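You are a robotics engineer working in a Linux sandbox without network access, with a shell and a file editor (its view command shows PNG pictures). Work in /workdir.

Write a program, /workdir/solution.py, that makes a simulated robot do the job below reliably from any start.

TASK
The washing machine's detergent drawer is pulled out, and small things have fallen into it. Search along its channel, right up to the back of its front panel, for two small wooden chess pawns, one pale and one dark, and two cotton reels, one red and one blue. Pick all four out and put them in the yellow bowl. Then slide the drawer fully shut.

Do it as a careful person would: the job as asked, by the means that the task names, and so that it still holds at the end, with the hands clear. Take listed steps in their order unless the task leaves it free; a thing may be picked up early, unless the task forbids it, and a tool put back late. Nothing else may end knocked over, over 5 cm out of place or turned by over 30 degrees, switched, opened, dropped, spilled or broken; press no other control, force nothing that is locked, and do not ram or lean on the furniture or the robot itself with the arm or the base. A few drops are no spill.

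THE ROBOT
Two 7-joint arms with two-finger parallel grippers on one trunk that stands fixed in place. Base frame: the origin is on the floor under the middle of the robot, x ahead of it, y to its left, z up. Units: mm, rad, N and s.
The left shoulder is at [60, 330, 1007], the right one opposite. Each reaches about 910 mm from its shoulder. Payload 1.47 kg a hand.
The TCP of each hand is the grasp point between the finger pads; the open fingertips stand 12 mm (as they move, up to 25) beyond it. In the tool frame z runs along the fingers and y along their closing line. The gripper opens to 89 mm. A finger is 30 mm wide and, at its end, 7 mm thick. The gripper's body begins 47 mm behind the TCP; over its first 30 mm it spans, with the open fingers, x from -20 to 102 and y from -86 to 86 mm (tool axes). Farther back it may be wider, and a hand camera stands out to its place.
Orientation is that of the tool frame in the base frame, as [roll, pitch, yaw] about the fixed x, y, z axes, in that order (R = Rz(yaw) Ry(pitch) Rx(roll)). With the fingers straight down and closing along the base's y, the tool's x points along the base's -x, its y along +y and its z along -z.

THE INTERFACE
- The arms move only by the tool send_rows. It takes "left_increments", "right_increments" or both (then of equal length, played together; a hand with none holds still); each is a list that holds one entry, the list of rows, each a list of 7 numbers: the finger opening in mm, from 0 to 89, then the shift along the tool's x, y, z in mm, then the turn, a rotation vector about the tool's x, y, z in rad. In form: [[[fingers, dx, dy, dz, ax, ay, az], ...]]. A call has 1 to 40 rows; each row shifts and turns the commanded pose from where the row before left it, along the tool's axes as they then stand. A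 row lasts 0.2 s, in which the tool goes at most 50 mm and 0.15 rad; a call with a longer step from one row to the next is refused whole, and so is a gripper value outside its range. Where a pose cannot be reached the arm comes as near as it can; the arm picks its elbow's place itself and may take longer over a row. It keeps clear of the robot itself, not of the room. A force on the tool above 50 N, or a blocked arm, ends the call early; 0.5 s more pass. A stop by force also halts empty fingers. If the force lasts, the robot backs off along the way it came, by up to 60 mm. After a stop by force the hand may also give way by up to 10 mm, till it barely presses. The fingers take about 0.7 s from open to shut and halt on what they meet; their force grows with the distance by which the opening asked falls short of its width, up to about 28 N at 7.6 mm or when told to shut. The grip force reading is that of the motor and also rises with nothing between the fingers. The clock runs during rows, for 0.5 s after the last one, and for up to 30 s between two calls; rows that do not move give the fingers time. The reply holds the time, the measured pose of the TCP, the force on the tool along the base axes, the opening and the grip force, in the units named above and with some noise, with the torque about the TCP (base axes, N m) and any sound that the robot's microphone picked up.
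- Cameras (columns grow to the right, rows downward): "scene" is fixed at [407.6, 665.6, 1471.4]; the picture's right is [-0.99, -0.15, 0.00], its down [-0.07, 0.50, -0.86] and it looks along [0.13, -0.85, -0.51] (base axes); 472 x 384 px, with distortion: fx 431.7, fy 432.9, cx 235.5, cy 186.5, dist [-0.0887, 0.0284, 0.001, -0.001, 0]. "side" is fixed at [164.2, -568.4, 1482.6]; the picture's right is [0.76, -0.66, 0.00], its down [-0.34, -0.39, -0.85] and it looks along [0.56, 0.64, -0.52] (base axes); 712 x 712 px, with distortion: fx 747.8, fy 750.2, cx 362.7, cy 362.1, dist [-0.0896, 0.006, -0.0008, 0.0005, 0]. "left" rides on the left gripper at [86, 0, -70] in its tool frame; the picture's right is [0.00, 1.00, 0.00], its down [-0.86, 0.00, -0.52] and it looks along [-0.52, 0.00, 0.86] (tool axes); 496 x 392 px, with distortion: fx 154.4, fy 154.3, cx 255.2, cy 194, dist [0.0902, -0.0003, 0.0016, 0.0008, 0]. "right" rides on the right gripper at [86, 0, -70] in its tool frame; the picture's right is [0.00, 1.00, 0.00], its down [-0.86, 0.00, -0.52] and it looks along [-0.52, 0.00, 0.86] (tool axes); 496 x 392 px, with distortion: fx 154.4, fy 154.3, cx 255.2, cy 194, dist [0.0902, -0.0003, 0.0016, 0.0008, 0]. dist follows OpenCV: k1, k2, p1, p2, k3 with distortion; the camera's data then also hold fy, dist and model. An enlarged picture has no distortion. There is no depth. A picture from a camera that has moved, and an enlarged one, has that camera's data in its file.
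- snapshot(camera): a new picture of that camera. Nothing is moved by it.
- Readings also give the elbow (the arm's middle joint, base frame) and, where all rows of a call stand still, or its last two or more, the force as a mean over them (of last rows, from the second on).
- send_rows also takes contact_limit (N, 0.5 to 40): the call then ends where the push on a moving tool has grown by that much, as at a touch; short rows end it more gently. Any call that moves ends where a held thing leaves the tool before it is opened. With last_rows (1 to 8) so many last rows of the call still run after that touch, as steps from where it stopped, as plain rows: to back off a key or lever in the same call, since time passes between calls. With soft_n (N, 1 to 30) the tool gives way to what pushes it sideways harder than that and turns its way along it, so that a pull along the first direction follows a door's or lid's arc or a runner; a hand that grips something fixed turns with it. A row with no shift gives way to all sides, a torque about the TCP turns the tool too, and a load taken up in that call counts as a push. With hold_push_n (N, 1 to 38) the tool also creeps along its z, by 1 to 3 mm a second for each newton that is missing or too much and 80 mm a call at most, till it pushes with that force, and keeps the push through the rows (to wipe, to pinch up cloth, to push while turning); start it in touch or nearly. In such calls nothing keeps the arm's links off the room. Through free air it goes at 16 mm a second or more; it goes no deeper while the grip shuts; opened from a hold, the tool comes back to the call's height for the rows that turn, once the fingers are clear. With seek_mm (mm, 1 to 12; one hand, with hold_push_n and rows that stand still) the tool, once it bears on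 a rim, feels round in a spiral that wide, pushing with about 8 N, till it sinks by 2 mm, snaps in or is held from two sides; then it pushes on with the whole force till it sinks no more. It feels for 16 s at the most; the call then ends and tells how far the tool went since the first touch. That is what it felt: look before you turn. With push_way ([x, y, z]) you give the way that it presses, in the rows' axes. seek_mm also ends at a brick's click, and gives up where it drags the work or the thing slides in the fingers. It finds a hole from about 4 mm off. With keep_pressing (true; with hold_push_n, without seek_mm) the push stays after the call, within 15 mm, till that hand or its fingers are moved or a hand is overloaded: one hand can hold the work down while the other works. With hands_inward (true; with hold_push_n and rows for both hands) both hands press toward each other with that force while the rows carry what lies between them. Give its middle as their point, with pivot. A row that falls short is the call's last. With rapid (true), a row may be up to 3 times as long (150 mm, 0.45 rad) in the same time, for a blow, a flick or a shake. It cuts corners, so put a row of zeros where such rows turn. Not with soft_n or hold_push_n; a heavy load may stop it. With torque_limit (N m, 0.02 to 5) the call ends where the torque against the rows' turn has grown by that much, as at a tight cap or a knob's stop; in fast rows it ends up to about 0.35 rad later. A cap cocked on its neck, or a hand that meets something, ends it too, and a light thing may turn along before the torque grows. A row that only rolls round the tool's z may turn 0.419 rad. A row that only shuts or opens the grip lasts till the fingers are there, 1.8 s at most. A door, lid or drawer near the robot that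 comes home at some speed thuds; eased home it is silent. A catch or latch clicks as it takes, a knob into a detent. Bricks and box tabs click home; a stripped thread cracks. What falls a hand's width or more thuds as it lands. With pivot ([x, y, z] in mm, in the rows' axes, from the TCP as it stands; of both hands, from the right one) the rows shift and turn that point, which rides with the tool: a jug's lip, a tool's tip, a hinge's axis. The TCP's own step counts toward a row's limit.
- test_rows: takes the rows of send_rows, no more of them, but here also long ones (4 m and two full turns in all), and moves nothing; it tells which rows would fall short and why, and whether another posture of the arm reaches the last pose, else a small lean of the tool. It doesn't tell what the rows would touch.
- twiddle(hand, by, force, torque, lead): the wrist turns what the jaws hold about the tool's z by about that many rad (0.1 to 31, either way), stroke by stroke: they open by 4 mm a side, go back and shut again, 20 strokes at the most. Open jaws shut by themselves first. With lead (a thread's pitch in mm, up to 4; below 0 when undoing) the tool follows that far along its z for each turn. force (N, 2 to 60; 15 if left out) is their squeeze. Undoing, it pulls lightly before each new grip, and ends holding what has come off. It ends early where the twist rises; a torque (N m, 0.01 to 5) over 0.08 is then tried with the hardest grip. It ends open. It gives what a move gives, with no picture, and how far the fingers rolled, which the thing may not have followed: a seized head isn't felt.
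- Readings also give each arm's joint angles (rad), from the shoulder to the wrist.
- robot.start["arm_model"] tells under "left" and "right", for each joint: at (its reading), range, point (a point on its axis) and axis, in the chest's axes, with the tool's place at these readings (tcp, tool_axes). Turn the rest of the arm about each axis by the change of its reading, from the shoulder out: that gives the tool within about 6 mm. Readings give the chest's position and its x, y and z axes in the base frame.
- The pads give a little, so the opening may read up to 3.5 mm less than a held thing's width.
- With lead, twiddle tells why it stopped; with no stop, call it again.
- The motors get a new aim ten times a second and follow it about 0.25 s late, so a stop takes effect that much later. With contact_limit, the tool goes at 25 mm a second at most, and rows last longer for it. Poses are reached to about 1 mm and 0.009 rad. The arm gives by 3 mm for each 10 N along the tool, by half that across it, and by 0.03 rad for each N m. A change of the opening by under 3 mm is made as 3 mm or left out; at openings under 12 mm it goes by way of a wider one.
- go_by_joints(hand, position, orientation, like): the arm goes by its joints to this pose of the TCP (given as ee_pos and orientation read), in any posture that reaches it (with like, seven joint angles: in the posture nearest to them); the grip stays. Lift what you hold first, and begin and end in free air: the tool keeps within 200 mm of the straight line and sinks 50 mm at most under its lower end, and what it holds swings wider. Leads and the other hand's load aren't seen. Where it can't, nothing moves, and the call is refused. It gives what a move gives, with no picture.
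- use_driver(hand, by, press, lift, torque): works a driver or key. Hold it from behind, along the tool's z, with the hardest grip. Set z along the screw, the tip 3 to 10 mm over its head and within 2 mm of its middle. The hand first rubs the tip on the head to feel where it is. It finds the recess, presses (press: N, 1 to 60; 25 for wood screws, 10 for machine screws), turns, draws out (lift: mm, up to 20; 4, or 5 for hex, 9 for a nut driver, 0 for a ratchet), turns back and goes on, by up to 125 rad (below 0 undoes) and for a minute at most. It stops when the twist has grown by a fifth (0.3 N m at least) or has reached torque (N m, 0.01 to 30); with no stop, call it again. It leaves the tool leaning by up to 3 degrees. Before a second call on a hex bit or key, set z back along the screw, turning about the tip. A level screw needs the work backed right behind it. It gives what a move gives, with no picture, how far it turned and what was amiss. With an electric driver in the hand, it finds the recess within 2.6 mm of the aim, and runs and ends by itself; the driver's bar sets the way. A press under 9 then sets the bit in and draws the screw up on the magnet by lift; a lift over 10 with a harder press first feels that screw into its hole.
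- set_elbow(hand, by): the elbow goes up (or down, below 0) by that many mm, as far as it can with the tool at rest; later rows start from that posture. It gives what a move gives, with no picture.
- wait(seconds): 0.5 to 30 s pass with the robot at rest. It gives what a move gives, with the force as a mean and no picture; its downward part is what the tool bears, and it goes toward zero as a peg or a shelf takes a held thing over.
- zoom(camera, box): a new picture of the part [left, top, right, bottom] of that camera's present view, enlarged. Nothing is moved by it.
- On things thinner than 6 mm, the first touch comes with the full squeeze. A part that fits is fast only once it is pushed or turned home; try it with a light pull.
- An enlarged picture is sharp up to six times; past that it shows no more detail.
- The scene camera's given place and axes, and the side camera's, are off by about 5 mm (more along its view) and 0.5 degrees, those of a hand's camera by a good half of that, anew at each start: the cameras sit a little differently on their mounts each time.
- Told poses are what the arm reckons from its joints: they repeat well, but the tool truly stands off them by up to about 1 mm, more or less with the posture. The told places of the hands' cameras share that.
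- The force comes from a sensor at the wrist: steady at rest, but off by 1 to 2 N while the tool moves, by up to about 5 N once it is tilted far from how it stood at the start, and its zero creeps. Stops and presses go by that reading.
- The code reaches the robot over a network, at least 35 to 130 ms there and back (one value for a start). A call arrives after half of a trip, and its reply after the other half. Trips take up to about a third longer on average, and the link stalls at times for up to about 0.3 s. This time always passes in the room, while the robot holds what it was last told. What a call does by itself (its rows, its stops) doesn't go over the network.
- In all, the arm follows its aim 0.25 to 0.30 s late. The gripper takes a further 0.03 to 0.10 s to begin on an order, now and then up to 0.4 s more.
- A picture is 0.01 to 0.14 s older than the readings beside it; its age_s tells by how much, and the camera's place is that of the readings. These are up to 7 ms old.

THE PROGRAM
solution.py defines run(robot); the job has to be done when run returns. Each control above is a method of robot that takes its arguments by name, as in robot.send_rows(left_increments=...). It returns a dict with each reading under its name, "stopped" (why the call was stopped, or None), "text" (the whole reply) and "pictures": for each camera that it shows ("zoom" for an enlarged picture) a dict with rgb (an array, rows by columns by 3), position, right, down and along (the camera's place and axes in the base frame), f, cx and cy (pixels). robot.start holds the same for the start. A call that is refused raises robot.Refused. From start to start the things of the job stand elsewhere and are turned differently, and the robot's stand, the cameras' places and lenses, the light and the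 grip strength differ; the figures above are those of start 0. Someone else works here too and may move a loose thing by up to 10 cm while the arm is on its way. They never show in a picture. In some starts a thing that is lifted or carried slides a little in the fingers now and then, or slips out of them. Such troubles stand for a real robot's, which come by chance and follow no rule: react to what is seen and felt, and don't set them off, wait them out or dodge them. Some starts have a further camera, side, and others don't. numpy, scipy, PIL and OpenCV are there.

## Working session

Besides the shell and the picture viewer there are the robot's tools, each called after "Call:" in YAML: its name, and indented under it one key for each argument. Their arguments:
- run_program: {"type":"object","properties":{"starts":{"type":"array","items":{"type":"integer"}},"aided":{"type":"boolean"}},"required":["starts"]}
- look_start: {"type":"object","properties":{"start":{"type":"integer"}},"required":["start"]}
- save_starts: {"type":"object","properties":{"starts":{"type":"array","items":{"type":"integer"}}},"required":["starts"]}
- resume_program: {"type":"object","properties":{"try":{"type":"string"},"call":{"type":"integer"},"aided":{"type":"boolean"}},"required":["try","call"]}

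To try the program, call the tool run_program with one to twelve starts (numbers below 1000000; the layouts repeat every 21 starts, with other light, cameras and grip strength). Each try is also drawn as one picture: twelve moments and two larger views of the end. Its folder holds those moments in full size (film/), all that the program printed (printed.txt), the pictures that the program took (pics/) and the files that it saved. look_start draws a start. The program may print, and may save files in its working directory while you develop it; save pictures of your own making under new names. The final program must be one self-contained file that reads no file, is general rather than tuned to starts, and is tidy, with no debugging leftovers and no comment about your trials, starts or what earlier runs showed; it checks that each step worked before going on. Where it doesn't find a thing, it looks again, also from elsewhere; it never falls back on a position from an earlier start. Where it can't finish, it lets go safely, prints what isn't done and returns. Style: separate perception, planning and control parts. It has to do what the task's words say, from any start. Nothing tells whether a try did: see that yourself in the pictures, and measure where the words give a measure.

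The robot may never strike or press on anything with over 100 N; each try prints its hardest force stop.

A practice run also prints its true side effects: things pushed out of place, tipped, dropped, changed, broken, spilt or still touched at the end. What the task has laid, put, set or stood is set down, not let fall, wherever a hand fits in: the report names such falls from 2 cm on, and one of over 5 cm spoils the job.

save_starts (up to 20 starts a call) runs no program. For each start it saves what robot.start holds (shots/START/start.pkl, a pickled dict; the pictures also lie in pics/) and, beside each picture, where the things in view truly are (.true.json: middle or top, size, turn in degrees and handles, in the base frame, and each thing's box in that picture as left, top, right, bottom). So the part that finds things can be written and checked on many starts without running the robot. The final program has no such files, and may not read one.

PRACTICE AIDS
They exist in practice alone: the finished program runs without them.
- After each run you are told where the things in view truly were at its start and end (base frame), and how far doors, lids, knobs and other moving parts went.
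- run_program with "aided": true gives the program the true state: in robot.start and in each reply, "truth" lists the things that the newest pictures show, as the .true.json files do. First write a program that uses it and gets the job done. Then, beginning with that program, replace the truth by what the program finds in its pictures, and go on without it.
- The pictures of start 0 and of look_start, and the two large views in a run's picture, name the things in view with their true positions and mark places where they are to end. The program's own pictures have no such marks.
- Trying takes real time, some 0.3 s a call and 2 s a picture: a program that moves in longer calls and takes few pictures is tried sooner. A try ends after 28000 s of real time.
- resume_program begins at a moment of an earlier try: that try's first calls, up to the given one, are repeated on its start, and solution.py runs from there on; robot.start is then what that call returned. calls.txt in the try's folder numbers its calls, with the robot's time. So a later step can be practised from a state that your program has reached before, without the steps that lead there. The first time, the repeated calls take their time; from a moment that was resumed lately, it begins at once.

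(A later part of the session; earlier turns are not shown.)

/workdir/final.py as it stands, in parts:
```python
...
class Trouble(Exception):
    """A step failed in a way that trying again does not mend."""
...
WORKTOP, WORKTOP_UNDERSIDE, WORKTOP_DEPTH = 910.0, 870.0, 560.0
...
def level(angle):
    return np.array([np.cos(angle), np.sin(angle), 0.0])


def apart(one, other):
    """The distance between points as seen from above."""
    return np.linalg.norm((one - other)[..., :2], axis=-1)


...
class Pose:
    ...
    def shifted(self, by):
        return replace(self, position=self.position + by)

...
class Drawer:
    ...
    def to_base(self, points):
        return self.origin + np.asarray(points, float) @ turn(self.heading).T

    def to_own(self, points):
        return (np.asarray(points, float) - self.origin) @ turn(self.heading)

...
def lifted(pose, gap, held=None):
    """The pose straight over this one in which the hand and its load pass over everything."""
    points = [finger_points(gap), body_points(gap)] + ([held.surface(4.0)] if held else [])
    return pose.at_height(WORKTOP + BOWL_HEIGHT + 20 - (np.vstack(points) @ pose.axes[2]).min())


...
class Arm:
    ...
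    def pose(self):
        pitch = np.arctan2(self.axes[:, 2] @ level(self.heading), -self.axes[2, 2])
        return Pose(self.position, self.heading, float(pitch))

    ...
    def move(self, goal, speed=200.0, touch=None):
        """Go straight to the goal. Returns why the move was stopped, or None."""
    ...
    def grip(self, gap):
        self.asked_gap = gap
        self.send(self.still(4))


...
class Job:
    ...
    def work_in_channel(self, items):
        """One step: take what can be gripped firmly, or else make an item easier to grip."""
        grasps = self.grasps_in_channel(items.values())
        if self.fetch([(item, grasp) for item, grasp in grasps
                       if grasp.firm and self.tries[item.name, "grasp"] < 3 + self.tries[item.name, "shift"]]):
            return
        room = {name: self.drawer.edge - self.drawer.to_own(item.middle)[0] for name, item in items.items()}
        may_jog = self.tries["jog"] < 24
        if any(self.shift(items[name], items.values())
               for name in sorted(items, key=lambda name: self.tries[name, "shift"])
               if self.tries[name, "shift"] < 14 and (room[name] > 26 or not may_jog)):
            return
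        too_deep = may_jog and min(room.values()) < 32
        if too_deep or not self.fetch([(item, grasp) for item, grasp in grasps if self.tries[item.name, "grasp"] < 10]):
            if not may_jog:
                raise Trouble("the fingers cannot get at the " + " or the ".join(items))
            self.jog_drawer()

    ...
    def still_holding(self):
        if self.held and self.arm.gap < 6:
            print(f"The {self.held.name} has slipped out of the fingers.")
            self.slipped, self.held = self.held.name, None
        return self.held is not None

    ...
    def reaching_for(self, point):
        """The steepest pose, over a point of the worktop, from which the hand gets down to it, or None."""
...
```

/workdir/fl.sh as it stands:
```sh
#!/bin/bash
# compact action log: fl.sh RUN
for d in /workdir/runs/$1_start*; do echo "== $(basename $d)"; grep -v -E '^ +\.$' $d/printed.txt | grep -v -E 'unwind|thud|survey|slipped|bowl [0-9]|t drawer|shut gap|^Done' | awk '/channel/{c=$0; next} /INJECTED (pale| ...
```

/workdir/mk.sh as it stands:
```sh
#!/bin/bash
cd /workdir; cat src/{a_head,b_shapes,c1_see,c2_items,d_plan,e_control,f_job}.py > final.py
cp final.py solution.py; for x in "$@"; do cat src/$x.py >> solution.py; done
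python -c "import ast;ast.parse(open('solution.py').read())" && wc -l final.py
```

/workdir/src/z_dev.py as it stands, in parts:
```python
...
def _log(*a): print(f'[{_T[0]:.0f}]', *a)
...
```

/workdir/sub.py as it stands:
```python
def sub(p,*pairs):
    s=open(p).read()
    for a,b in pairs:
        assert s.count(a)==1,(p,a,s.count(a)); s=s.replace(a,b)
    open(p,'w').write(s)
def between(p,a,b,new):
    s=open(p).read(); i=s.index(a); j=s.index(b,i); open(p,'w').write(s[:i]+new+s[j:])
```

```bash
cd /workdir && ./fl.sh 037 | cut -c1-2500
```

```text
== 037_start12
 pick dark[31,25,780]t0; |
 PICK pale[18,-26,780]t0; pick pale[32,32,780]t0; |
 pick pale[53,29,780]t0; |
 pick red[77,-29,784]t0; |
 pick blue[84,31,784]t0; |
 drag red[38,43,775]t90b11; push pale[31,-42,770]t101b297p0.15; drag dark[61,-49,780]t0; pick dark[78,-30,780]t0; |
 drag dark[25,-24,770]t101b62; drag red[50,34,775]t90b9; push pale[82,-16,770]t101b263p0.45; push dark[40,-7,770]t101b93p0.00; drag red[55,32,775]t90b7; drag pale[84,-5,770]t101b260; drag dark[45,-4,770]t101b86; push red[57,30,775]t90b10p0.15; push pale[80,-2,770]t101b275p0.30; push dark[41,-6,770]t101b85p0.00; drag red[54,43,775]t90b8; drag pale[85,-1,770]t101b270; push dark[42,1,770]t101b81p0.30; drag red[55,44,775]t90b8; push pale[78,2,770]t101b277p0.45; drag dark[43,-6,770]t101b86; drag red[53,40,775]t90b7; push pale[85,2,770]t101b273p0.45; push dark[64,-3,770]t101b114p0.45; drag red[53,35,775]t90b7; push pale[85,0,770]t101b276p0.45; push dark[54,1,770]t101b119p0.45; drag red[53,35,775]t90b8; push pale[87,-2,770]t101b276p0.45; drag dark[49,1,770]t101b128; drag red[53,34,775]t90b10; push dark[52,-6,770]t101b130p0.45; push red[54,29,775]t90b8p0.30; push dark[45,-5,770]t101b139p0.15; drag red[54,25,775]t90b7; drag dark[46,-8,770]t101b143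; push red[56,21,775]t90b8p0.30; push dark[46,-12,770]t101b153p0.00; push red[55,19,775]t90b8p0.30; drag dark[50,-9,770]t101b164; JOG ; JOG ; drag blue[82,35,775]t90b356; drag blue[78,33,775]t90b176; drag blue[76,26,775]t90b359; push blue[76,20,775]t90b360p0.45; push blue[78,6,775]t90b7p0.45; drag blue[78,1,775]t90b7; push blue[76,-4,775]t90b356p0.45; push blue[76,-7,775]t90b178p0.45; drag blue[77,-9,775]t90b360; push blue[76,-8,775]t90b177p0.45; push blue[76,-6,775]t90b356p0.45; drag blue[76,-9,775]t90b360; push blue[76,-8,775]t90b178p0.45; push blue[76,0,775]t90b358p0.45; JOG ; drag pale[84,-41,770]t101b259; push pale[75,-37,770]t101b272p0.45; drag pale[63,-26,770]t101b267; push pale[60,-19,770]t101b268p0.15; push pale[60,-13,770]t101b270p0.30; JOG ; JOG ; JOG ; pick blue[78,28,775]t90b16; low 0.4;
 JOG ; JOG ; JOG ; JOG ; JOG ; JOG ; JOG ; JOG ; JOG ; TROUBLE something could not be found or reached; JOG ; JOG ; JOG ; JOG ; JOG ; JOG ; JOG ; JOG ; JOG ; because the fingers cannot get at the red reel or the pale ;== 037_start13
 pick pale[32,-25,780]t0; |
 pick blue[90,24,784]t0; |
 pick pale[75,3,770]t101b312; |
 push blue[24,36,788]t43b110p0.30; pick blue[40,13,784]t0; low 1.7;
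 pick dark[49,48,780]t0; |
 JOG ; pick red[96,-27,784]t0; |
 drag red[25,24,775]t90b75; push dark[86,-18,770]t101b286p0.45; drag red[31,8,775]t90b75; drag red[39,1,775]t90b75; push red[44,1,775]t90b75p0.30; push red[50,1,775]t90b75p0.30; pick red[70,-5,775]t90b75; low 6.2;
 JOG ; push dark[78,-12,770]t101b265p0.45; drag dark[73,-2,770]t101b257; pick dark[67,0,770]t101b266; |
 JOG ; JOG ; push pale[31,-43,770]t101b238p0.15; push pale[32,-41,770]t101b239p0.00; drag pale[38,-33,770]t101b252; push pale[40,-21,770]t101b252p0.00; pick pale[43,-6,770]t101b252; |
 JOG ; push pale[79,39,770]t101b346p0.45; push pale[70,32,770]t101b350p0.45; drag pale[68,28,770]t101b352; push pale[67,28,770]t101b352p0.30; pick pale[63,18,770]t101b19; low 12.2;
 JOG ; JOG ; push dark[73,37,770]t101b144p0.45; push dark[73,12,770]t101b156p0.45; pick dark[71,8,770]t101b163; |
 JOG ; JOG ; JOG ; JOG ; JOG ; JOG ; push dark[79,-37,770]t101b0p0.45; push dark[75,-39,770]t101b5p0.45; drag dark[62,-34,770]t101b11; push dark[61,-34,770]t101b8p0.45; pick dark[56,9,770]t101b329; blocked at [300, -181, 955] 18; low 17.7;
```

```bash
cd /workdir && ls -l --time-style=full-iso solution.py runs/037_start12/printed.txt runs/037_start13/printed.txt runs/036*/printed.txt runs/034*/printed.txt final_v034.py | awk '{print $6,$7,$9}'; grep -E 'channel|JOG' runs/037_start13/printed.txt | tail -22 | cut -c1-100;  grep -E 'channel|JOG' runs/037_start12/printed.txt | tail -6 | cut -c1-150
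```

```text
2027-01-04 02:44:29.826107312 final_v034.py
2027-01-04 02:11:00.965408311 runs/034_start1050/printed.txt
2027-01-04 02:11:08.634760109 runs/034_start10509/printed.txt
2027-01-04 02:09:51.701775090 runs/034_start11560/printed.txt
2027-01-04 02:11:28.761835880 runs/034_start12611/printed.txt
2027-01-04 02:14:24.837177171 runs/034_start2101/printed.txt
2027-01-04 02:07:56.789158620 runs/034_start3152/printed.txt
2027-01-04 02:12:47.853172535 runs/034_start4203/printed.txt
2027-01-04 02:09:16.329162423 runs/034_start5254/printed.txt
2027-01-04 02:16:11.361182264 runs/034_start6305/printed.txt
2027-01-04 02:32:15.149228339 runs/034_start7356/printed.txt
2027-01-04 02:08:51.386998204 runs/034_start8407/printed.txt
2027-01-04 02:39:03.293247851 runs/034_start9458/printed.txt
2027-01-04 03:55:59.405468530 runs/036_start1050/printed.txt
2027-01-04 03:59:12.337477753 runs/036_start10509/printed.txt
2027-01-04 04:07:37.081501883 runs/036_start11560/printed.txt
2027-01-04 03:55:21.665466726 runs/036_start2101/printed.txt
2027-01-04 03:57:42.437473455 runs/036_start3152/printed.txt
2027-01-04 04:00:40.397481963 runs/036_start36/printed.txt
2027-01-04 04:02:27.573487087 runs/036_start37/printed.txt
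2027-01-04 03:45:53.185439549 runs/036_start6305/printed.txt
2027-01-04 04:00:48.261482339 runs/036_start7356/printed.txt
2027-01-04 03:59:38.053478983 runs/036_start8407/printed.txt
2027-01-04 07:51:14.919071067 runs/037_start12/printed.txt
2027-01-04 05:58:40.916733434 runs/037_start13/printed.txt
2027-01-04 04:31:39.649570847 solution.py
[1218] JOG
[1223] channel 86 112.8 dark[73,37,770]t101b144
[1250] channel 88 112.8 dark[73,12,770]t101b156
[1276] channel 90 112.8 dark[71,8,770]t101b163
[1309] channel 92 112.8 dark[147,-40,770]t101b2
[1344] JOG
[1350] channel 94 112.8 dark[136,-39,770]t101b2
[1386] JOG
[1392] channel 96 112.8 dark[124,-39,770]t101b3
[1430] JOG
[1435] channel 98 112.8 dark[111,-38,770]t101b1
[1470] JOG
[1475] channel 100 112.8 dark[99,-38,770]t101b6
[1510] JOG
[1516] channel 102 112.8 dark[89,-37,770]t101b5
[1554] JOG
[1559] channel 104 112.8 dark[79,-37,770]t101b0
[1584] channel 106 112.8 dark[75,-39,770]t101b5
[1609] channel 108 112.8 dark[62,-34,770]t101b11
[1632] channel 110 112.8 dark[61,-34,770]t101b8
[1662] channel 112 112.8 dark[56,9,770]t101b329
[1715] channel 119 112.8 
[2880] JOG
[2885] channel 186 112.5 red[27,27,775]t90b180 pale[23,-53,770]t101b193 dark[23,-4,770]t101b169
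[2925] JOG
[2930] channel 188 112.5 red[27,25,775]t90b1 pale[23,-53,770]t101b192 dark[23,1,770]t101b170
[2965] JOG
[2970] channel 190 112.5 red[27,20,775]t90b1 pale[23,-52,770]t101b192 dark[22,0,770]t101b170
```

```bash
cd /workdir && grep -h -c 'SET [a-z]' runs/03[56]*/printed.txt | paste -sd+ | bc; grep -E 'GONE|NO GRASP' runs/03[56]*/printed.txt | cut -c1-100; echo; grep -l slipped runs/*/printed.txt | tr '\n' ' ' | sed 's/runs\///g; s/\/printed.txt//g'
```

```text
runs/036_start11560/printed.txt:[251] NO GRASP 0 95
runs/036_start11560/printed.txt:[444] NO GRASP 23 96
runs/036_start2101/printed.txt:[359] NO GRASP 4 108
runs/036_start2101/printed.txt:[468] NO GRASP 0 82
runs/036_start3152/printed.txt:[124] NO GRASP 0 76
runs/036_start36/printed.txt:[398] NO GRASP 0 85
runs/036_start6305/printed.txt:[166] GONE pale pawn
runs/036_start6305/printed.txt:[227] GONE dark pawn
runs/036_start6305/printed.txt:[295] NO GRASP 0 79
runs/036_start6305/printed.txt:[359] NO GRASP 0 85

016_start8 020_start15 020_start16 029_start21 029_start25 029_start34 029_start43 032_start31 032_start38 032_start43 032_start45 034_start7356 034_start9458 bash: bc: command not found
```

```bash
cd /workdir && cat > e1.py <<'EOF'
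from sub import *
sub('src/f_job.py',
("""if self.tries[name, "shift"] < 14 and (room[name] > 26 or not may_jog)):""",
 """if self.tries[name, "shift"] < 14 + self.tries["jog"] and (room[name] > 26 or not may_jog)):"""))
EOF
python e1.py
cat > src/z_gym2.py <<'EOF'

# ---- gym (development only): two of the items are dropped on the way to the bowl ----
_RNG = [None]; _C = [0]; _WHICH = []
_hover = Job.hover_over_bowl
def _ghover(j, gap):
    if _RNG[0] is None:
        _RNG[0] = np.random.default_rng(int(abs(j.bowl[0] * 1000))); _WHICH.extend([_RNG[0].integers(1, 3), _RNG[0].integers(3, 6)])
    _C[0] += 1; rng = _RNG[0]; a = j.arm
    if _C[0] not in _WHICH: return _hover(j, gap)
    first = j.drawer.to_base((j.drawer.edge + 30, 0, WORKTOP))
    inland = j.drawer.edge + 30 - j.drawer.to_own(a.position)[0]
    if inland > 0: a.move(a.pose.shifted(inland * level(j.drawer.heading)), speed=100)
    d = apart(first, j.bowl); s = rng.uniform(15, max(d - 95, 20)) if _C[0] == _WHICH[0] else d - rng.uniform(85, 110)
    a.move(lifted(j.reaching_for(first + (j.bowl - first) * s / d), gap, j.held), speed=100)
    _log('INJECTED', j.held.name); a.grip(a.gap + 12); a.grip(0.0)
    return j.still_holding()
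Job.hover_over_bowl = _ghover
_sc = Job.search_channel
def _gsc(j, names):
    if _T[0] > 1000: raise Trouble('GYM time is up')
    return _sc(j, names)
Job.search_channel = _gsc
EOF
./mk.sh z_dev z_gym2; awk 'length>120' final.py; python -m pyflakes final.py 2>&1 | head
```

```text
1496 final.py
python3.13: No module named pyflakes
```

Call:
run_program:
  starts: [9458,11560,3152,6305,14,15,16,17,18,19]

```text
start 9458: the program ran to its end; ended at 985 s after 864 calls; force stops 0; side effects: chess pawn was dropped, not set down; chess pawn was let fall 8 cm into its place; picture: runs/038_start9458/film.png
truly, at the start (base frame, mm): chess pawn middle [410.0, -41.0, 780.0], turned 26.0 degrees; cereal bowl middle [829.0, 23.0, 940.0], turned -167.0 degrees; chess pawn middle [420.0, 52.0, 780.0], turned 163.0 degrees; cotton reel middle [468.0, -28.0, 784.0], turned -94.0 degrees; cotton reel middle [472.0, 32.0, 784.0], turned -94.0 degrees; detergent drawer middle [426.0, 7.0, 780.0], slid to 130.0 (shut 0.0, open 130.0)
truly, at the end (base frame, mm): chess pawn middle [825.0, 3.0, 939.0], turned 28.0 degrees; cereal bowl middle [826.0, 27.0, 940.0], turned -169.0 degrees; chess pawn middle [751.0, 17.0, 930.0], turned 165.0 degrees; cotton reel middle [814.0, 39.0, 935.0], turned 98.0 degrees; cotton reel middle [851.0, 27.0, 942.0], turned -144.0 degrees; detergent drawer middle [426.0, 7.0, 780.0], slid to 130.0 (shut 0.0, open 130.0); reed sticks box middle [1074.0, -93.0, 1216.0], turned -94.0 degrees; spiky plant middle [1099.0, 9.0, 1211.0], turned -94.0 degrees; kitchen tap lever middle [1013.0, 310.0, 1015.0], turned to -0.0 degrees (shut 0.0, open 28.0)
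truly, parts that move: detergent drawer slides from 0 (shut) to 130 (open) mm: 130 at the start, 83.8 to 130 on the way, 130 at the end; washing machine delay button slides from 0 (shut) to 2 (open) mm: -0 at the start, -0 to -0 on the way, -0 at the end; washing machine speed button slides from 0 (shut) to 2 (open) mm: -0 at the start, -0 to -0 on the way, -0 at the end; washing machine start button slides from 0 (shut) to 2 (open) mm: -0 at the start, -0 to -0 on the way, -0 at the end; washer door turns from 0 (shut) to 125 (open) degrees: 0 at the start, 0 to 0 on the way, 0 at the end; kitchen tap lever turns from 0 (shut) to 28 (open) degrees: -0 at the start, -0 to -0 on the way, -0 at the end; tap spout turns from 0 (shut) to 85 (open) degrees: 0 at the start, 0 to 0 on the way, 0 at the end; washing machine programme dial turns from 0 (shut) to 315 (open) degrees: 0 at the start, 0 to 0 on the way, 0 at the end
                                                                                                                                                                                                                                                                                                                                                                                                                                                                                                                                                                                                                                                                                                                                                                                                                                                                                                                                                                                                                                                                                                                                                                                                                                                                                                                                                                                                                                                                                                                         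                                                                                                                                                                                                                                                                                                                                                                                                                                                                                                                                                                                                                                                                                                                                                                                                                                                                                                                                                                                                                                                                         .

start 11560: the program ran to its end; ended at 489 s after 404 calls; force stops 0; side effects: none; picture: runs/038_start11560/film.png
truly, at the start (base frame, mm): chess pawn middle [451.0, 9.0, 780.0], turned -48.0 degrees; cereal bowl middle [789.0, 73.0, 940.0], turned -166.0 degrees; chess pawn middle [401.0, 45.0, 780.0], turned 94.0 degrees; cotton reel middle [487.0, 34.0, 784.0], turned -48.0 degrees; cotton reel middle [447.0, 79.0, 784.0], turned -48.0 degrees; detergent drawer middle [432.0, 29.0, 780.0], slid to 130.0 (shut 0.0, open 130.0)
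truly, at the end (base frame, mm): chess pawn middle [802.0, 55.0, 939.0], turned -110.0 degrees; cereal bowl middle [789.0, 74.0, 940.0], turned -165.0 degrees; chess pawn middle [776.0, 51.0, 940.0], turned 52.0 degrees; cotton reel middle [797.0, 78.0, 932.0], turned -78.0 degrees; cotton reel middle [764.0, 93.0, 950.0], turned -90.0 degrees; detergent drawer middle [529.0, 115.0, 780.0], slid to -0.0 (shut 0.0, open 130.0); washing machine delay button middle [618.0, -60.0, 752.0], slid to -0.0 (shut 0.0, open 2.0); washing machine speed button middle [661.0, -109.0, 752.0], slid to -0.0 (shut 0.0, open 2.0); washing machine start button middle [704.0, -157.0, 752.0], slid to -0.0 (shut 0.0, open 2.0)
truly, parts that move: detergent drawer slides from 0 (shut) to 130 (open) mm: 130 at the start, -0 to 130 on the way, -0 at the end; washing machine delay button slides from 0 (shut) to 2 (open) mm: -0 at the start, -0 to -0 on the way, -0 at the end; washing machine speed button slides from 0 (shut) to 2 (open) mm: -0 at the start, -0 to -0 on the way, -0 at the end; washing machine start button slides from 0 (shut) to 2 (open) mm: -0 at the start, -0 to -0 on the way, -0 at the end; washer door turns from 0 (shut) to 125 (open) degrees: 0 at the start, 0 to 0 on the way, 0 at the end; washing machine programme dial turns from 0 (shut) to 315 (open) degrees: 0 at the start, 0 to 0 on the way, 0 at the end; kitchen tap lever turns from 0 (shut) to 28 (open) degrees: -0 at the start, -0 to -0 on the way, -0 at the end; tap spout turns from 0 (shut) to 85 (open) degrees: 0 at the start, 0 to 0 on the way, 0 at the end
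                                                                                                                                                                                                                                                                                                                                                                                                                                                                                                                                                                                                                                                                                                                                                                                                                                                                                                                                                                                                                                                                                                                                                                                                                                                                                                                                                                                                                                                                                                                                                                                                                                                                                                                                                                                                                                                                                                                                                                                                                                                                                                                                                                                                                                                                                                                                                                                                                                                                                                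                                                                                                  .

start 3152: the program ran to its end; ended at 688 s after 488 calls; force stops 0; side effects: none; picture: runs/038_start3152/film.png
truly, at the start (base frame, mm): chess pawn middle [383.0, 27.0, 780.0], turned -89.0 degrees; cereal bowl middle [760.0, 58.0, 940.0], turned -12.0 degrees; chess pawn middle [382.0, 77.0, 780.0], turned -89.0 degrees; cotton reel middle [426.0, 23.0, 784.0], turned -89.0 degrees; cotton reel middle [425.0, 83.0, 784.0], turned -89.0 degrees; detergent drawer middle [381.0, 55.0, 780.0], slid to 130.0 (shut 0.0, open 130.0)
truly, at the end (base frame, mm): chess pawn middle [744.0, 36.0, 927.0], turned -2.0 degrees; cereal bowl middle [758.0, 56.0, 940.0], turned -10.0 degrees; chess pawn middle [773.0, 37.0, 940.0], turned -117.0 degrees; cotton reel middle [768.0, 58.0, 932.0], turned -74.0 degrees; cotton reel middle [763.0, 85.0, 937.0], turned -85.0 degrees; detergent drawer middle [511.0, 57.0, 780.0], slid to -0.0 (shut 0.0, open 130.0); washing machine delay button middle [465.0, -134.0, 752.0], slid to -0.0 (shut 0.0, open 2.0); washing machine speed button middle [466.0, -199.0, 752.0], slid to -0.0 (shut 0.0, open 2.0)
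truly, parts that move: detergent drawer slides from 0 (shut) to 130 (open) mm: 130 at the start, -0 to 130 on the way, -0 at the end; washing machine delay button slides from 0 (shut) to 2 (open) mm: -0 at the start, -0 to -0 on the way, -0 at the end; washing machine speed button slides from 0 (shut) to 2 (open) mm: -0 at the start, -0 to -0 on the way, -0 at the end; washing machine start button slides from 0 (shut) to 2 (open) mm: -0 at the start, -0 to -0 on the way, -0 at the end; washer door turns from 0 (shut) to 125 (open) degrees: 0 at the start, 0 to 0 on the way, 0 at the end; kitchen tap lever turns from 0 (shut) to 28 (open) degrees: -0 at the start, -0 to -0 on the way, -0 at the end; tap spout turns from 0 (shut) to 85 (open) degrees: 0 at the start, 0 to 0 on the way, 0 at the end; washing machine programme dial turns from 0 (shut) to 315 (open) degrees: 0 at the start, 0 to 0 on the way, 0 at the end
                                                                                                                                                                                                                                                                                                                                                                                                                                                                                                                                                                                                                                                                                                                                                                                                                                                                                                                                                                                                                                                                                                                                                                                                                                                                                                                                                                                                                                                                                                                            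                                                                                                                                                                                                                                                                                                                                                                                                                                                                                                                                                                                                                                                                                                                                                                                                                                                                                                                                                                                                                                                                      .

start 6305: the program ran to its end; ended at 438 s after 276 calls; force stops 0; side effects: none; picture: runs/038_start6305/film.png
truly, at the start (base frame, mm): chess pawn middle [352.0, 78.0, 780.0], turned -88.0 degrees; cereal bowl middle [628.0, 161.0, 940.0], turned -92.0 degrees; chess pawn middle [351.0, 128.0, 780.0], turned -88.0 degrees; cotton reel middle [395.0, 75.0, 784.0], turned -88.0 degrees; cotton reel middle [394.0, 135.0, 784.0], turned -88.0 degrees; detergent drawer middle [350.0, 106.0, 780.0], slid to 130.0 (shut 0.0, open 130.0)
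truly, at the end (base frame, mm): chess pawn middle [645.0, 151.0, 927.0], turned 14.0 degrees; cereal bowl middle [628.0, 161.0, 940.0], turned -93.0 degrees; chess pawn middle [613.0, 138.0, 941.0], turned -63.0 degrees; cotton reel middle [598.0, 157.0, 948.0], turned -81.0 degrees; cotton reel middle [630.0, 176.0, 932.0], turned -62.0 degrees; detergent drawer middle [480.0, 109.0, 780.0], slid to -0.0 (shut 0.0, open 130.0); washing machine delay button middle [435.0, -82.0, 752.0], slid to -0.0 (shut 0.0, open 2.0); washing machine speed button middle [437.0, -147.0, 752.0], slid to -0.0 (shut 0.0, open 2.0); laundry capsule middle [505.0, -506.0, 944.0], turned -88.0 degrees; washing machine start button middle [439.0, -212.0, 752.0], slid to -0.0 (shut 0.0, open 2.0); laundry capsule middle [505.0, -506.0, 924.0], turned -88.0 degrees; laundry capsule middle [507.0, -556.0, 944.0], turned -88.0 degrees; laundry capsule tub middle [529.0, -530.0, 952.0], turned -88.0 degrees; fabric softener bottle middle [643.0, -482.0, 1045.0], turned -98.0 degrees
truly, parts that move: detergent drawer slides from 0 (shut) to 130 (open) mm: 130 at the start, -0 to 130 on the way, -0 at the end; washing machine delay button slides from 0 (shut) to 2 (open) mm: -0 at the start, -0 to -0 on the way, -0 at the end; washing machine speed button slides from 0 (shut) to 2 (open) mm: -0 at the start, -0 to -0 on the way, -0 at the end; washing machine start button slides from 0 (shut) to 2 (open) mm: -0 at the start, -0 to -0 on the way, -0 at the end; washer door turns from 0 (shut) to 125 (open) degrees: 0 at the start, 0 to 0 on the way, 0 at the end; washing machine programme dial turns from 0 (shut) to 315 (open) degrees: 0 at the start, 0 to 0 on the way, 0 at the end; kitchen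 tap lever turns from 0 (shut) to 28 (open) degrees: -0 at the start, -0 to -0 on the way, -0 at the end; tap spout turns from 0 (shut) to 85 (open) degrees: 0 at the start, 0 to 0 on the way, 0 at the end
                                                                                                                                                                                                                                                                                                                                                                                                                                                                                                                                                                                                                                                                                                                                                                                                                                                                                                                                                                                                                                                                                                                                                                                                                                                                                                                                                                                                                                                                                                                                                                                                                                                                                                                                                                                                                                                                                                                                                                                                                                                                                                                                                                                                                                                                                  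                                                                                                                                                                                                                                                                                                                .

start 14: the program ran to its end; ended at 675 s after 405 calls; force stops 0; side effects: none; picture: runs/038_start14/film.png
truly, at the start (base frame, mm): chess pawn middle [281.0, 17.0, 780.0], turned 72.0 degrees; cereal bowl middle [615.0, -105.0, 940.0], turned 15.0 degrees; chess pawn middle [294.0, 104.0, 780.0], turned 59.0 degrees; cotton reel middle [337.0, 32.0, 784.0], turned -91.0 degrees; cotton reel middle [338.0, 92.0, 784.0], turned -91.0 degrees; detergent drawer middle [294.0, 65.0, 780.0], slid to 130.0 (shut 0.0, open 130.0); washing machine delay button middle [370.0, -127.0, 752.0], slid to -0.0 (shut 0.0, open 2.0)
truly, at the end (base frame, mm): chess pawn middle [593.0, -126.0, 941.0], turned 54.0 degrees; cereal bowl middle [614.0, -106.0, 940.0], turned 14.0 degrees; chess pawn middle [629.0, -125.0, 937.0], turned 137.0 degrees; cotton reel middle [602.0, -84.0, 944.0], turned -139.0 degrees; cotton reel middle [625.0, -102.0, 932.0], turned -64.0 degrees; detergent drawer middle [424.0, 62.0, 780.0], slid to -0.0 (shut 0.0, open 130.0); washing machine delay button middle [370.0, -127.0, 752.0], slid to -0.0 (shut 0.0, open 2.0); washing machine speed button middle [369.0, -192.0, 752.0], slid to -0.0 (shut 0.0, open 2.0); washing machine start button middle [367.0, -257.0, 752.0], slid to -0.0 (shut 0.0, open 2.0)
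truly, parts that move: detergent drawer slides from 0 (shut) to 130 (open) mm: 130 at the start, -0 to 130 on the way, -0 at the end; washing machine delay button slides from 0 (shut) to 2 (open) mm: -0 at the start, -0 to -0 on the way, -0 at the end; washing machine speed button slides from 0 (shut) to 2 (open) mm: -0 at the start, -0 to -0 on the way, -0 at the end; washing machine start button slides from 0 (shut) to 2 (open) mm: -0 at the start, -0 to -0 on the way, -0 at the end; washing machine programme dial turns from 0 (shut) to 315 (open) degrees: 0 at the start, 0 to 0 on the way, 0 at the end; washer door turns from 0 (shut) to 125 (open) degrees: 0 at the start, 0 to 0 on the way, 0 at the end; kitchen tap lever turns from 0 (shut) to 28 (open) degrees: -0 at the start, -0 to -0 on the way, -0 at the end
                                                                                                                                                                                                                                                                                                                                                                                                                                                                                                                                                                                                                                                                                                                                                                                                                                                                                                                                                                                                                                                                                                                                                                                                                                                                                                                                                                                                                                                                                                                                                                                                                                 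                                                                                                                                                                                                                                                                                                                                                                                                                                                                                                                                                                                                                                                                                                                                                                                                                                                                                                                                                                 .

start 15: the program ran to its end; ended at 519 s after 413 calls; force stops 0; side effects: chess pawn was let fall 2 cm into its place; picture: runs/038_start15/film.png
truly, at the start (base frame, mm): chess pawn middle [328.0, 139.0, 780.0], turned 161.0 degrees; cereal bowl middle [875.0, 200.0, 940.0], turned -49.0 degrees; chess pawn middle [337.0, 191.0, 780.0], turned -90.0 degrees; cotton reel middle [380.0, 136.0, 784.0], turned -90.0 degrees; cotton reel middle [380.0, 196.0, 784.0], turned -90.0 degrees; detergent drawer middle [335.0, 168.0, 780.0], slid to 130.0 (shut 0.0, open 130.0)
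truly, at the end (base frame, mm): chess pawn middle [849.0, 206.0, 929.0], turned -73.0 degrees; cereal bowl middle [876.0, 200.0, 940.0], turned -49.0 degrees; chess pawn middle [899.0, 181.0, 931.0], turned -117.0 degrees; cotton reel middle [892.0, 216.0, 943.0], turned -49.0 degrees; cotton reel middle [856.0, 192.0, 942.0], turned -137.0 degrees; detergent drawer middle [465.0, 169.0, 780.0], slid to -0.0 (shut 0.0, open 130.0); washing machine delay button middle [417.0, -21.0, 752.0], slid to -0.0 (shut 0.0, open 2.0); washing machine speed button middle [417.0, -86.0, 752.0], slid to -0.0 (shut 0.0, open 2.0); laundry capsule middle [477.0, -446.0, 944.0], turned -90.0 degrees; laundry capsule middle [477.0, -496.0, 944.0], turned -90.0 degrees; laundry capsule middle [477.0, -446.0, 924.0], turned -90.0 degrees; laundry capsule tub middle [500.0, -471.0, 952.0], turned -90.0 degrees; fabric softener bottle middle [615.0, -425.0, 1045.0], turned -100.0 degrees; washing machine start button middle [417.0, -151.0, 752.0], slid to -0.0 (shut 0.0, open 2.0); laundry capsule middle [523.0, -446.0, 924.0], turned -90.0 degrees; laundry capsule middle [523.0, -496.0, 924.0], turned -90.0 degrees
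truly, parts that move: detergent drawer slides from 0 (shut) to 130 (open) mm: 130 at the start, -0 to 130 on the way, -0 at the end; washing machine delay button slides from 0 (shut) to 2 (open) mm: -0 at the start, -0 to -0 on the way, -0 at the end; washing machine speed button slides from 0 (shut) to 2 (open) mm: -0 at the start, -0 to -0 on the way, -0 at the end; washer door turns from 0 (shut) to 125 (open) degrees: 0 at the start, 0 to 0 on the way, 0 at the end; kitchen tap lever turns from 0 (shut) to 28 (open) degrees: -0 at the start, -0 to -0 on the way, -0 at the end; tap spout turns from 0 (shut) to 85 (open) degrees: 0 at the start, 0 to 0 on the way, 0 at the end; washing machine start button slides from 0 (shut) to 2 (open) mm: -0 at the start, -0 to -0 on the way, -0 at the end; washing machine programme dial turns from 0 (shut) to 315 (open) degrees: 0 at the start, 0 to 0 on the way, 0 at the end
                                                                                                                                                                                                                                                                                                                                                                                                                                                                                                                                                                                                                                                                                                                                                                                                                                                                                                                                                                                                                                                                                                                                                                                                                                                                                                                                                                                                                                                                                                                            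                                                                                                                                                                                                                                                                                                                                                                                                                                                                                                                                                                                                                                                                                                                                                                                                                                                                                                                                                                                                                                                                      .

start 16: the program ran to its end; ended at 682 s after 639 calls; force stops 0; side effects: none; picture: runs/038_start16/film.png
truly, at the start (base frame, mm): chess pawn middle [345.0, 116.0, 780.0], turned -84.0 degrees; cereal bowl middle [856.0, 76.0, 940.0], turned -173.0 degrees; chess pawn middle [339.0, 166.0, 780.0], turned -84.0 degrees; cotton reel middle [388.0, 116.0, 784.0], turned -84.0 degrees; cotton reel middle [381.0, 175.0, 784.0], turned -84.0 degrees; detergent drawer middle [341.0, 143.0, 780.0], slid to 130.0 (shut 0.0, open 130.0); washing machine delay button middle [441.0, -37.0, 752.0], slid to -0.0 (shut 0.0, open 2.0); washing machine speed button middle [448.0, -102.0, 752.0], slid to -0.0 (shut 0.0, open 2.0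)
truly, at the end (base frame, mm): chess pawn middle [844.0, 52.0, 939.0], turned -54.0 degrees; cereal bowl middle [852.0, 74.0, 940.0], turned -174.0 degrees; chess pawn middle [879.0, 62.0, 930.0], turned 93.0 degrees; cotton reel middle [843.0, 91.0, 941.0], turned -24.0 degrees; cotton reel middle [874.0, 82.0, 941.0], turned -151.0 degrees; detergent drawer middle [470.0, 157.0, 780.0], slid to -0.0 (shut 0.0, open 130.0); washing machine delay button middle [441.0, -37.0, 752.0], slid to -0.0 (shut 0.0, open 2.0); washing machine speed button middle [448.0, -102.0, 752.0], slid to -0.0 (shut 0.0, open 2.0); washing machine start button middle [455.0, -167.0, 752.0], slid to -0.0 (shut 0.0, open 2.0); laundry capsule middle [546.0, -453.0, 944.0], turned -84.0 degrees; laundry capsule middle [551.0, -503.0, 944.0], turned -84.0 degrees; laundry capsule middle [546.0, -453.0, 924.0], turned -84.0 degrees
truly, parts that move: detergent drawer slides from 0 (shut) to 130 (open) mm: 130 at the start, -0 to 130 on the way, -0 at the end; washing machine delay button slides from 0 (shut) to 2 (open) mm: -0 at the start, -0 to -0 on the way, -0 at the end; washing machine speed button slides from 0 (shut) to 2 (open) mm: -0 at the start, -0 to -0 on the way, -0 at the end; washing machine start button slides from 0 (shut) to 2 (open) mm: -0 at the start, -0 to -0 on the way, -0 at the end; washer door turns from 0 (shut) to 125 (open) degrees: 0 at the start, 0 to 0 on the way, 0 at the end; washing machine programme dial turns from 0 (shut) to 315 (open) degrees: 0 at the start, 0 to 0 on the way, 0 at the end; kitchen tap lever turns from 0 (shut) to 28 (open) degrees: -0 at the start, -0 to -0 on the way, -0 at the end; tap spout turns from 0 (shut) to 85 (open)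 degrees: 0 at the start, 0 to 0 on the way, 0 at the end
                                                                                                                                                                                                                                                                                                                                                                                                                                                                                                                                                                                                                                                                                                                                                                                                                                                                                                                                                                                                                                                                                                                                                                                                                                                                                                                                                                                                                                                                                                                                                                                                                                                                                                                                                                                                                                                                                                                                                                                                                                                                                                                                                                                                                                                                                                                                                                                                                                      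                                                                                                                                                            .

start 17: the program ran to its end; ended at 470 s after 365 calls; force stops 0; side effects: none; picture: runs/038_start17/film.png
truly, at the start (base frame, mm): chess pawn middle [258.0, -26.0, 780.0], turned -87.0 degrees; cereal bowl middle [780.0, 58.0, 940.0], turned -145.0 degrees; chess pawn middle [255.0, 24.0, 780.0], turned -87.0 degrees; cotton reel middle [301.0, -28.0, 784.0], turned -87.0 degrees; cotton reel middle [297.0, 32.0, 784.0], turned -87.0 degrees; detergent drawer middle [255.0, 1.0, 780.0], slid to 130.0 (shut 0.0, open 130.0); washing machine delay button middle [346.0, -184.0, 752.0], slid to -0.0 (shut 0.0, open 2.0); washing machine speed button middle [350.0, -249.0, 752.0], slid to -0.0 (shut 0.0, open 2.0)
truly, at the end (base frame, mm): chess pawn middle [793.0, 63.0, 927.0], turned 153.0 degrees; cereal bowl middle [780.0, 58.0, 940.0], turned -146.0 degrees; chess pawn middle [785.0, 37.0, 927.0], turned -96.0 degrees; cotton reel middle [765.0, 72.0, 932.0], turned -40.0 degrees; cotton reel middle [771.0, 53.0, 953.0], turned -125.0 degrees; detergent drawer middle [385.0, 9.0, 780.0], slid to -0.0 (shut 0.0, open 130.0); washing machine delay button middle [346.0, -184.0, 752.0], slid to -0.0 (shut 0.0, open 2.0); washing machine speed button middle [350.0, -249.0, 752.0], slid to -0.0 (shut 0.0, open 2.0); washing machine start button middle [354.0, -314.0, 752.0], slid to -0.0 (shut 0.0, open 2.0); fabric softener bottle middle [566.0, -577.0, 1045.0], turned -97.0 degrees; laundry capsule middle [429.0, -605.0, 944.0], turned -87.0 degrees; laundry capsule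 middle [429.0, -605.0, 924.0], turned -87.0 degrees
truly, parts that move: detergent drawer slides from 0 (shut) to 130 (open) mm: 130 at the start, -0 to 130 on the way, -0 at the end; washing machine delay button slides from 0 (shut) to 2 (open) mm: -0 at the start, -0 to -0 on the way, -0 at the end; washing machine speed button slides from 0 (shut) to 2 (open) mm: -0 at the start, -0 to -0 on the way, -0 at the end; washing machine start button slides from 0 (shut) to 2 (open) mm: -0 at the start, -0 to -0 on the way, -0 at the end; washer door turns from 0 (shut) to 125 (open) degrees: 0 at the start, 0 to 0 on the way, 0 at the end; washing machine programme dial turns from 0 (shut) to 315 (open) degrees: 0 at the start, 0 to 0 on the way, 0 at the end; kitchen tap lever turns from 0 (shut) to 28 (open) degrees: -0 at the start, -0 to -0 on the way, -0 at the end; tap spout turns from 0 (shut) to 85 (open) degrees: 0 at the start, 0 to 0 on the way, 0 at the end
                                                                                                                                                                                                                                                                                                                                                                                                                                                                                                                                                                                                                                                                                                                                                                                                                                                                                                                                                                                                                                                                                                                                                                                                                                                                                                                                                                                                                                                                       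                                                                                                                                                                                                                                                                                                                                                                                                                                                                                                                                                                                                                                                                                                                                                                                                                                                                                                                                                                                                                                                                                                                           .

start 18: the program ran to its end; ended at 853 s after 606 calls; force stops 0; side effects: cotton reel was dropped, not set down; cotton reel was let fall 8 cm into its place; picture: runs/038_start18/film.png
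truly, at the start (base frame, mm): chess pawn middle [395.0, -50.0, 780.0], turned -92.0 degrees; cereal bowl middle [702.0, -82.0, 940.0], turned -126.0 degrees; chess pawn middle [396.0, 0.0, 780.0], turned -92.0 degrees; cotton reel middle [445.0, -72.0, 784.0], turned 142.0 degrees; cotton reel middle [440.0, 4.0, 784.0], turned -92.0 degrees; detergent drawer middle [395.0, -23.0, 780.0], slid to 130.0 (shut 0.0, open 130.0)
truly, at the end (base frame, mm): chess pawn middle [688.0, -102.0, 939.0], turned -85.0 degrees; cereal bowl middle [702.0, -82.0, 940.0], turned -127.0 degrees; chess pawn middle [714.0, -104.0, 937.0], turned -42.0 degrees; cotton reel middle [621.0, -58.0, 934.0], turned -169.0 degrees; cotton reel middle [716.0, -64.0, 941.0], turned -99.0 degrees; detergent drawer middle [395.0, -23.0, 780.0], slid to 130.0 (shut 0.0, open 130.0); washing machine delay button middle [469.0, -215.0, 752.0], slid to -0.0 (shut 0.0, open 2.0); washing machine speed button middle [468.0, -280.0, 752.0], slid to -0.0 (shut 0.0, open 2.0)
truly, parts that move: detergent drawer slides from 0 (shut) to 130 (open) mm: 130 at the start, 83.2 to 130 on the way, 130 at the end; washing machine delay button slides from 0 (shut) to 2 (open) mm: -0 at the start, -0 to -0 on the way, -0 at the end; washing machine speed button slides from 0 (shut) to 2 (open) mm: -0 at the start, -0 to -0 on the way, -0 at the end; washing machine start button slides from 0 (shut) to 2 (open) mm: -0 at the start, -0 to -0 on the way, -0 at the end; washing machine programme dial turns from 0 (shut) to 315 (open) degrees: 0 at the start, 0 to 0 on the way, 0 at the end; washer door turns from 0 (shut) to 125 (open) degrees: 0 at the start, 0 to 0 on the way, 0 at the end; kitchen tap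 lever turns from 0 (shut) to 28 (open) degrees: -0 at the start, -0 to -0 on the way, -0 at the end
                                                                                                                                                                                                                                                                                                                                                                                                                                                                                                                                                                                                                                                                                                                                                                                                                                                                                                                                                                                                                                                                                                                                                                                                                                                                                                                                                                                                                                                                                                                                                                                                                                                                                                                                                                                                                                                                                                                                                                                                                                                                                                                                                                                                                                                                                                                                                                                           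                                                                                                                                                                                                       .

start 19: the program ran to its end; ended at 489 s after 306 calls; force stops 0; side effects: none; picture: runs/038_start19/film.png
truly, at the start (base frame, mm): chess pawn middle [291.0, -13.0, 780.0], turned -86.0 degrees; cereal bowl middle [642.0, -129.0, 940.0], turned -57.0 degrees; chess pawn middle [275.0, 57.0, 780.0], turned 56.0 degrees; cotton reel middle [335.0, -15.0, 784.0], turned -86.0 degrees; cotton reel middle [330.0, 45.0, 784.0], turned -86.0 degrees; detergent drawer middle [288.0, 14.0, 780.0], slid to 130.0 (shut 0.0, open 130.0)
truly, at the end (base frame, mm): chess pawn middle [653.0, -151.0, 937.0], turned -143.0 degrees; cereal bowl middle [641.0, -131.0, 940.0], turned -58.0 degrees; chess pawn middle [629.0, -152.0, 940.0], turned -7.0 degrees; cotton reel middle [628.0, -112.0, 945.0], turned -110.0 degrees; cotton reel middle [652.0, -125.0, 932.0], turned 122.0 degrees; detergent drawer middle [418.0, 24.0, 780.0], slid to -0.0 (shut 0.0, open 130.0); washing machine delay button middle [382.0, -169.0, 752.0], slid to -0.0 (shut 0.0, open 2.0); washing machine speed button middle [387.0, -234.0, 752.0], slid to -0.0 (shut 0.0, open 2.0); washing machine start button middle [392.0, -299.0, 752.0], slid to -0.0 (shut 0.0, open 2.0)
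truly, parts that move: detergent drawer slides from 0 (shut) to 130 (open) mm: 130 at the start, -0 to 130 on the way, -0 at the end; washing machine delay button slides from 0 (shut) to 2 (open) mm: -0 at the start, -0 to -0 on the way, -0 at the end; washing machine speed button slides from 0 (shut) to 2 (open) mm: -0 at the start, -0 to -0 on the way, -0 at the end; washing machine programme dial turns from 0 (shut) to 315 (open) degrees: 0 at the start, 0 to 0 on the way, 0 at the end; washer door turns from 0 (shut) to 125 (open) degrees: 0 at the start, 0 to 0 on the way, 0 at the end; washing machine start button slides from 0 (shut) to 2 (open) mm: -0 at the start, -0 to -0 on the way, -0 at the end
                                                                                                                                                                                                                                                                                                                                                                                                                                                                                                                                                                                                                                                                                                                                                                                                                                                                                                                                                                                                                                                                                                                                                                                                                                                                                                                                                                                                                                                                                                                                                                                                                                                                                                                                                  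                                                                                                                                                                                                                                                                                                                                                                                                                                                                                                                                                                                                                                                                                                                                                                                                                                                .
```

```bash
cd /workdir; for d in runs/038_start*; do echo "== $d"; grep -E 'INJECTED|WORKTOP|PICK|r[1-9]0|BLOCK|NOT|STOP|Stopped|CRASH|blocked|low (1[5-9]|[2-9][0-9])' $d/printed.txt | cut -c1-130; done
```

```text
== runs/038_start11560
[115] INJECTED red reel
[186] WORKTOP 34 red[256,-141,925]t90b318
[203] pick red reel h-42 p6 c4.0 w28.0 b11.6 r10 26.9
[256] PICK FAILED blue reel h38 p15 c3.0 w30.0 b9.0 r0.0 36.8
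[339] INJECTED blue reel
[411] WORKTOP 66 blue[251,-120,925]t90b317
[432]   blocked at [320, -171, 954] 14
== runs/038_start14
[62] INJECTED blue reel
[132] WORKTOP 29 blue[380,-37,925]t90b21
[195] PICK FAILED red reel h-38 p15 c3.0 w30.0 b9.0 r0.0 36.7
[308] INJECTED pale pawn
[379] WORKTOP 63 pale[263,-89,930]t0
== runs/038_start15
[71] INJECTED dark pawn
[151] WORKTOP 29 dark[411,34,920]t101b13
[338] INJECTED blue reel
[421] WORKTOP 64 blue[481,70,925]t90b83
[437] pick blue reel h-7 p17 c4.0 w48.0 b9.2 r10 48.1
[446]   blocked at [548, 43, 952] 24
[454]   blocked at [549, 28, 951] 22
[454]   set [549, 27, 955] low 22.4 p0.60 h0.19 48.1 [-0.5  0.7  1.4]
== runs/038_start16
[64] INJECTED pale pawn
[138] WORKTOP 29 pale[261,21,930]t0
[152] PICK FAILED pale pawn h24 p7 c4.0 w18.0 b12.0 r0 27.9
[194]   STOP stopped in row 16 (left hand): the held thing left the tool; the commanded pose is now the measured one 0.0
[264] WORKTOP 53 dark[366,-115,920]t101b305
[281] INJECTED dark pawn
[363] WORKTOP 73 dark[355,-81,920]t101b356
[590] WORKTOP 110 pale[335,20,930]t0
== runs/038_start17
[64] INJECTED pale pawn
[137] WORKTOP 29 pale[205,27,920]t101b160
[208] INJECTED dark pawn
[283] WORKTOP 54 dark[428,74,920]t101b45
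[412]   blocked at [559, 31, 961] 15
== runs/038_start18
[66] INJECTED dark pawn
[125] WORKTOP 26 dark[264,-14,930]t0
[141] pick dark pawn h-26 p21 c4.0 w18.0 b10.9 r10 16.8
[323] INJECTED red reel
[385] WORKTOP 60 red[258,-27,934]t0
[448] WORKTOP 77 red[258,-27,934]t0
[649] WORKTOP 106 red[258,-27,934]t0
[852] WORKTOP 135 red[258,-27,934]t0
Stopped, because something could not be found or reached. Not done: the red reel is not in the bowl; the drawer is not shut.
== runs/038_start19
[115] INJECTED blue reel
[186] WORKTOP 34 blue[150,-147,925]t90b54
[204] INJECTED blue reel
[283] WORKTOP 54 blue[225,-53,925]t90b30
== runs/038_start3152
[115] INJECTED pale pawn
[180] WORKTOP 31 pale[333,102,920]t101b65
[249] PICK FAILED blue reel h38 p15 c3.0 w30.0 b10.5 r0.0 36.8
[278] INJECTED red reel
[383] WORKTOP 63 red[196,-329,925]t90b346
== runs/038_start6305
[64] INJECTED pale pawn
[127] WORKTOP 26 pale[229,99,920]t101b74
[240] INJECTED blue reel
[304] WORKTOP 53 blue[262,-87,925]t90b49
== runs/038_start9458
[121] INJECTED red reel
[195] WORKTOP 34 red[309,-21,925]t90b138
[389] INJECTED dark pawn
[465] WORKTOP 68 dark[354,32,930]t0
[539] WORKTOP 88 dark[354,33,930]t0
[761] WORKTOP 120 dark[355,32,930]t0
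[984] WORKTOP 152 dark[354,33,930]t0
Stopped, because something could not be found or reached. Not done: the dark pawn is not in the bowl; the drawer is not shut.
```

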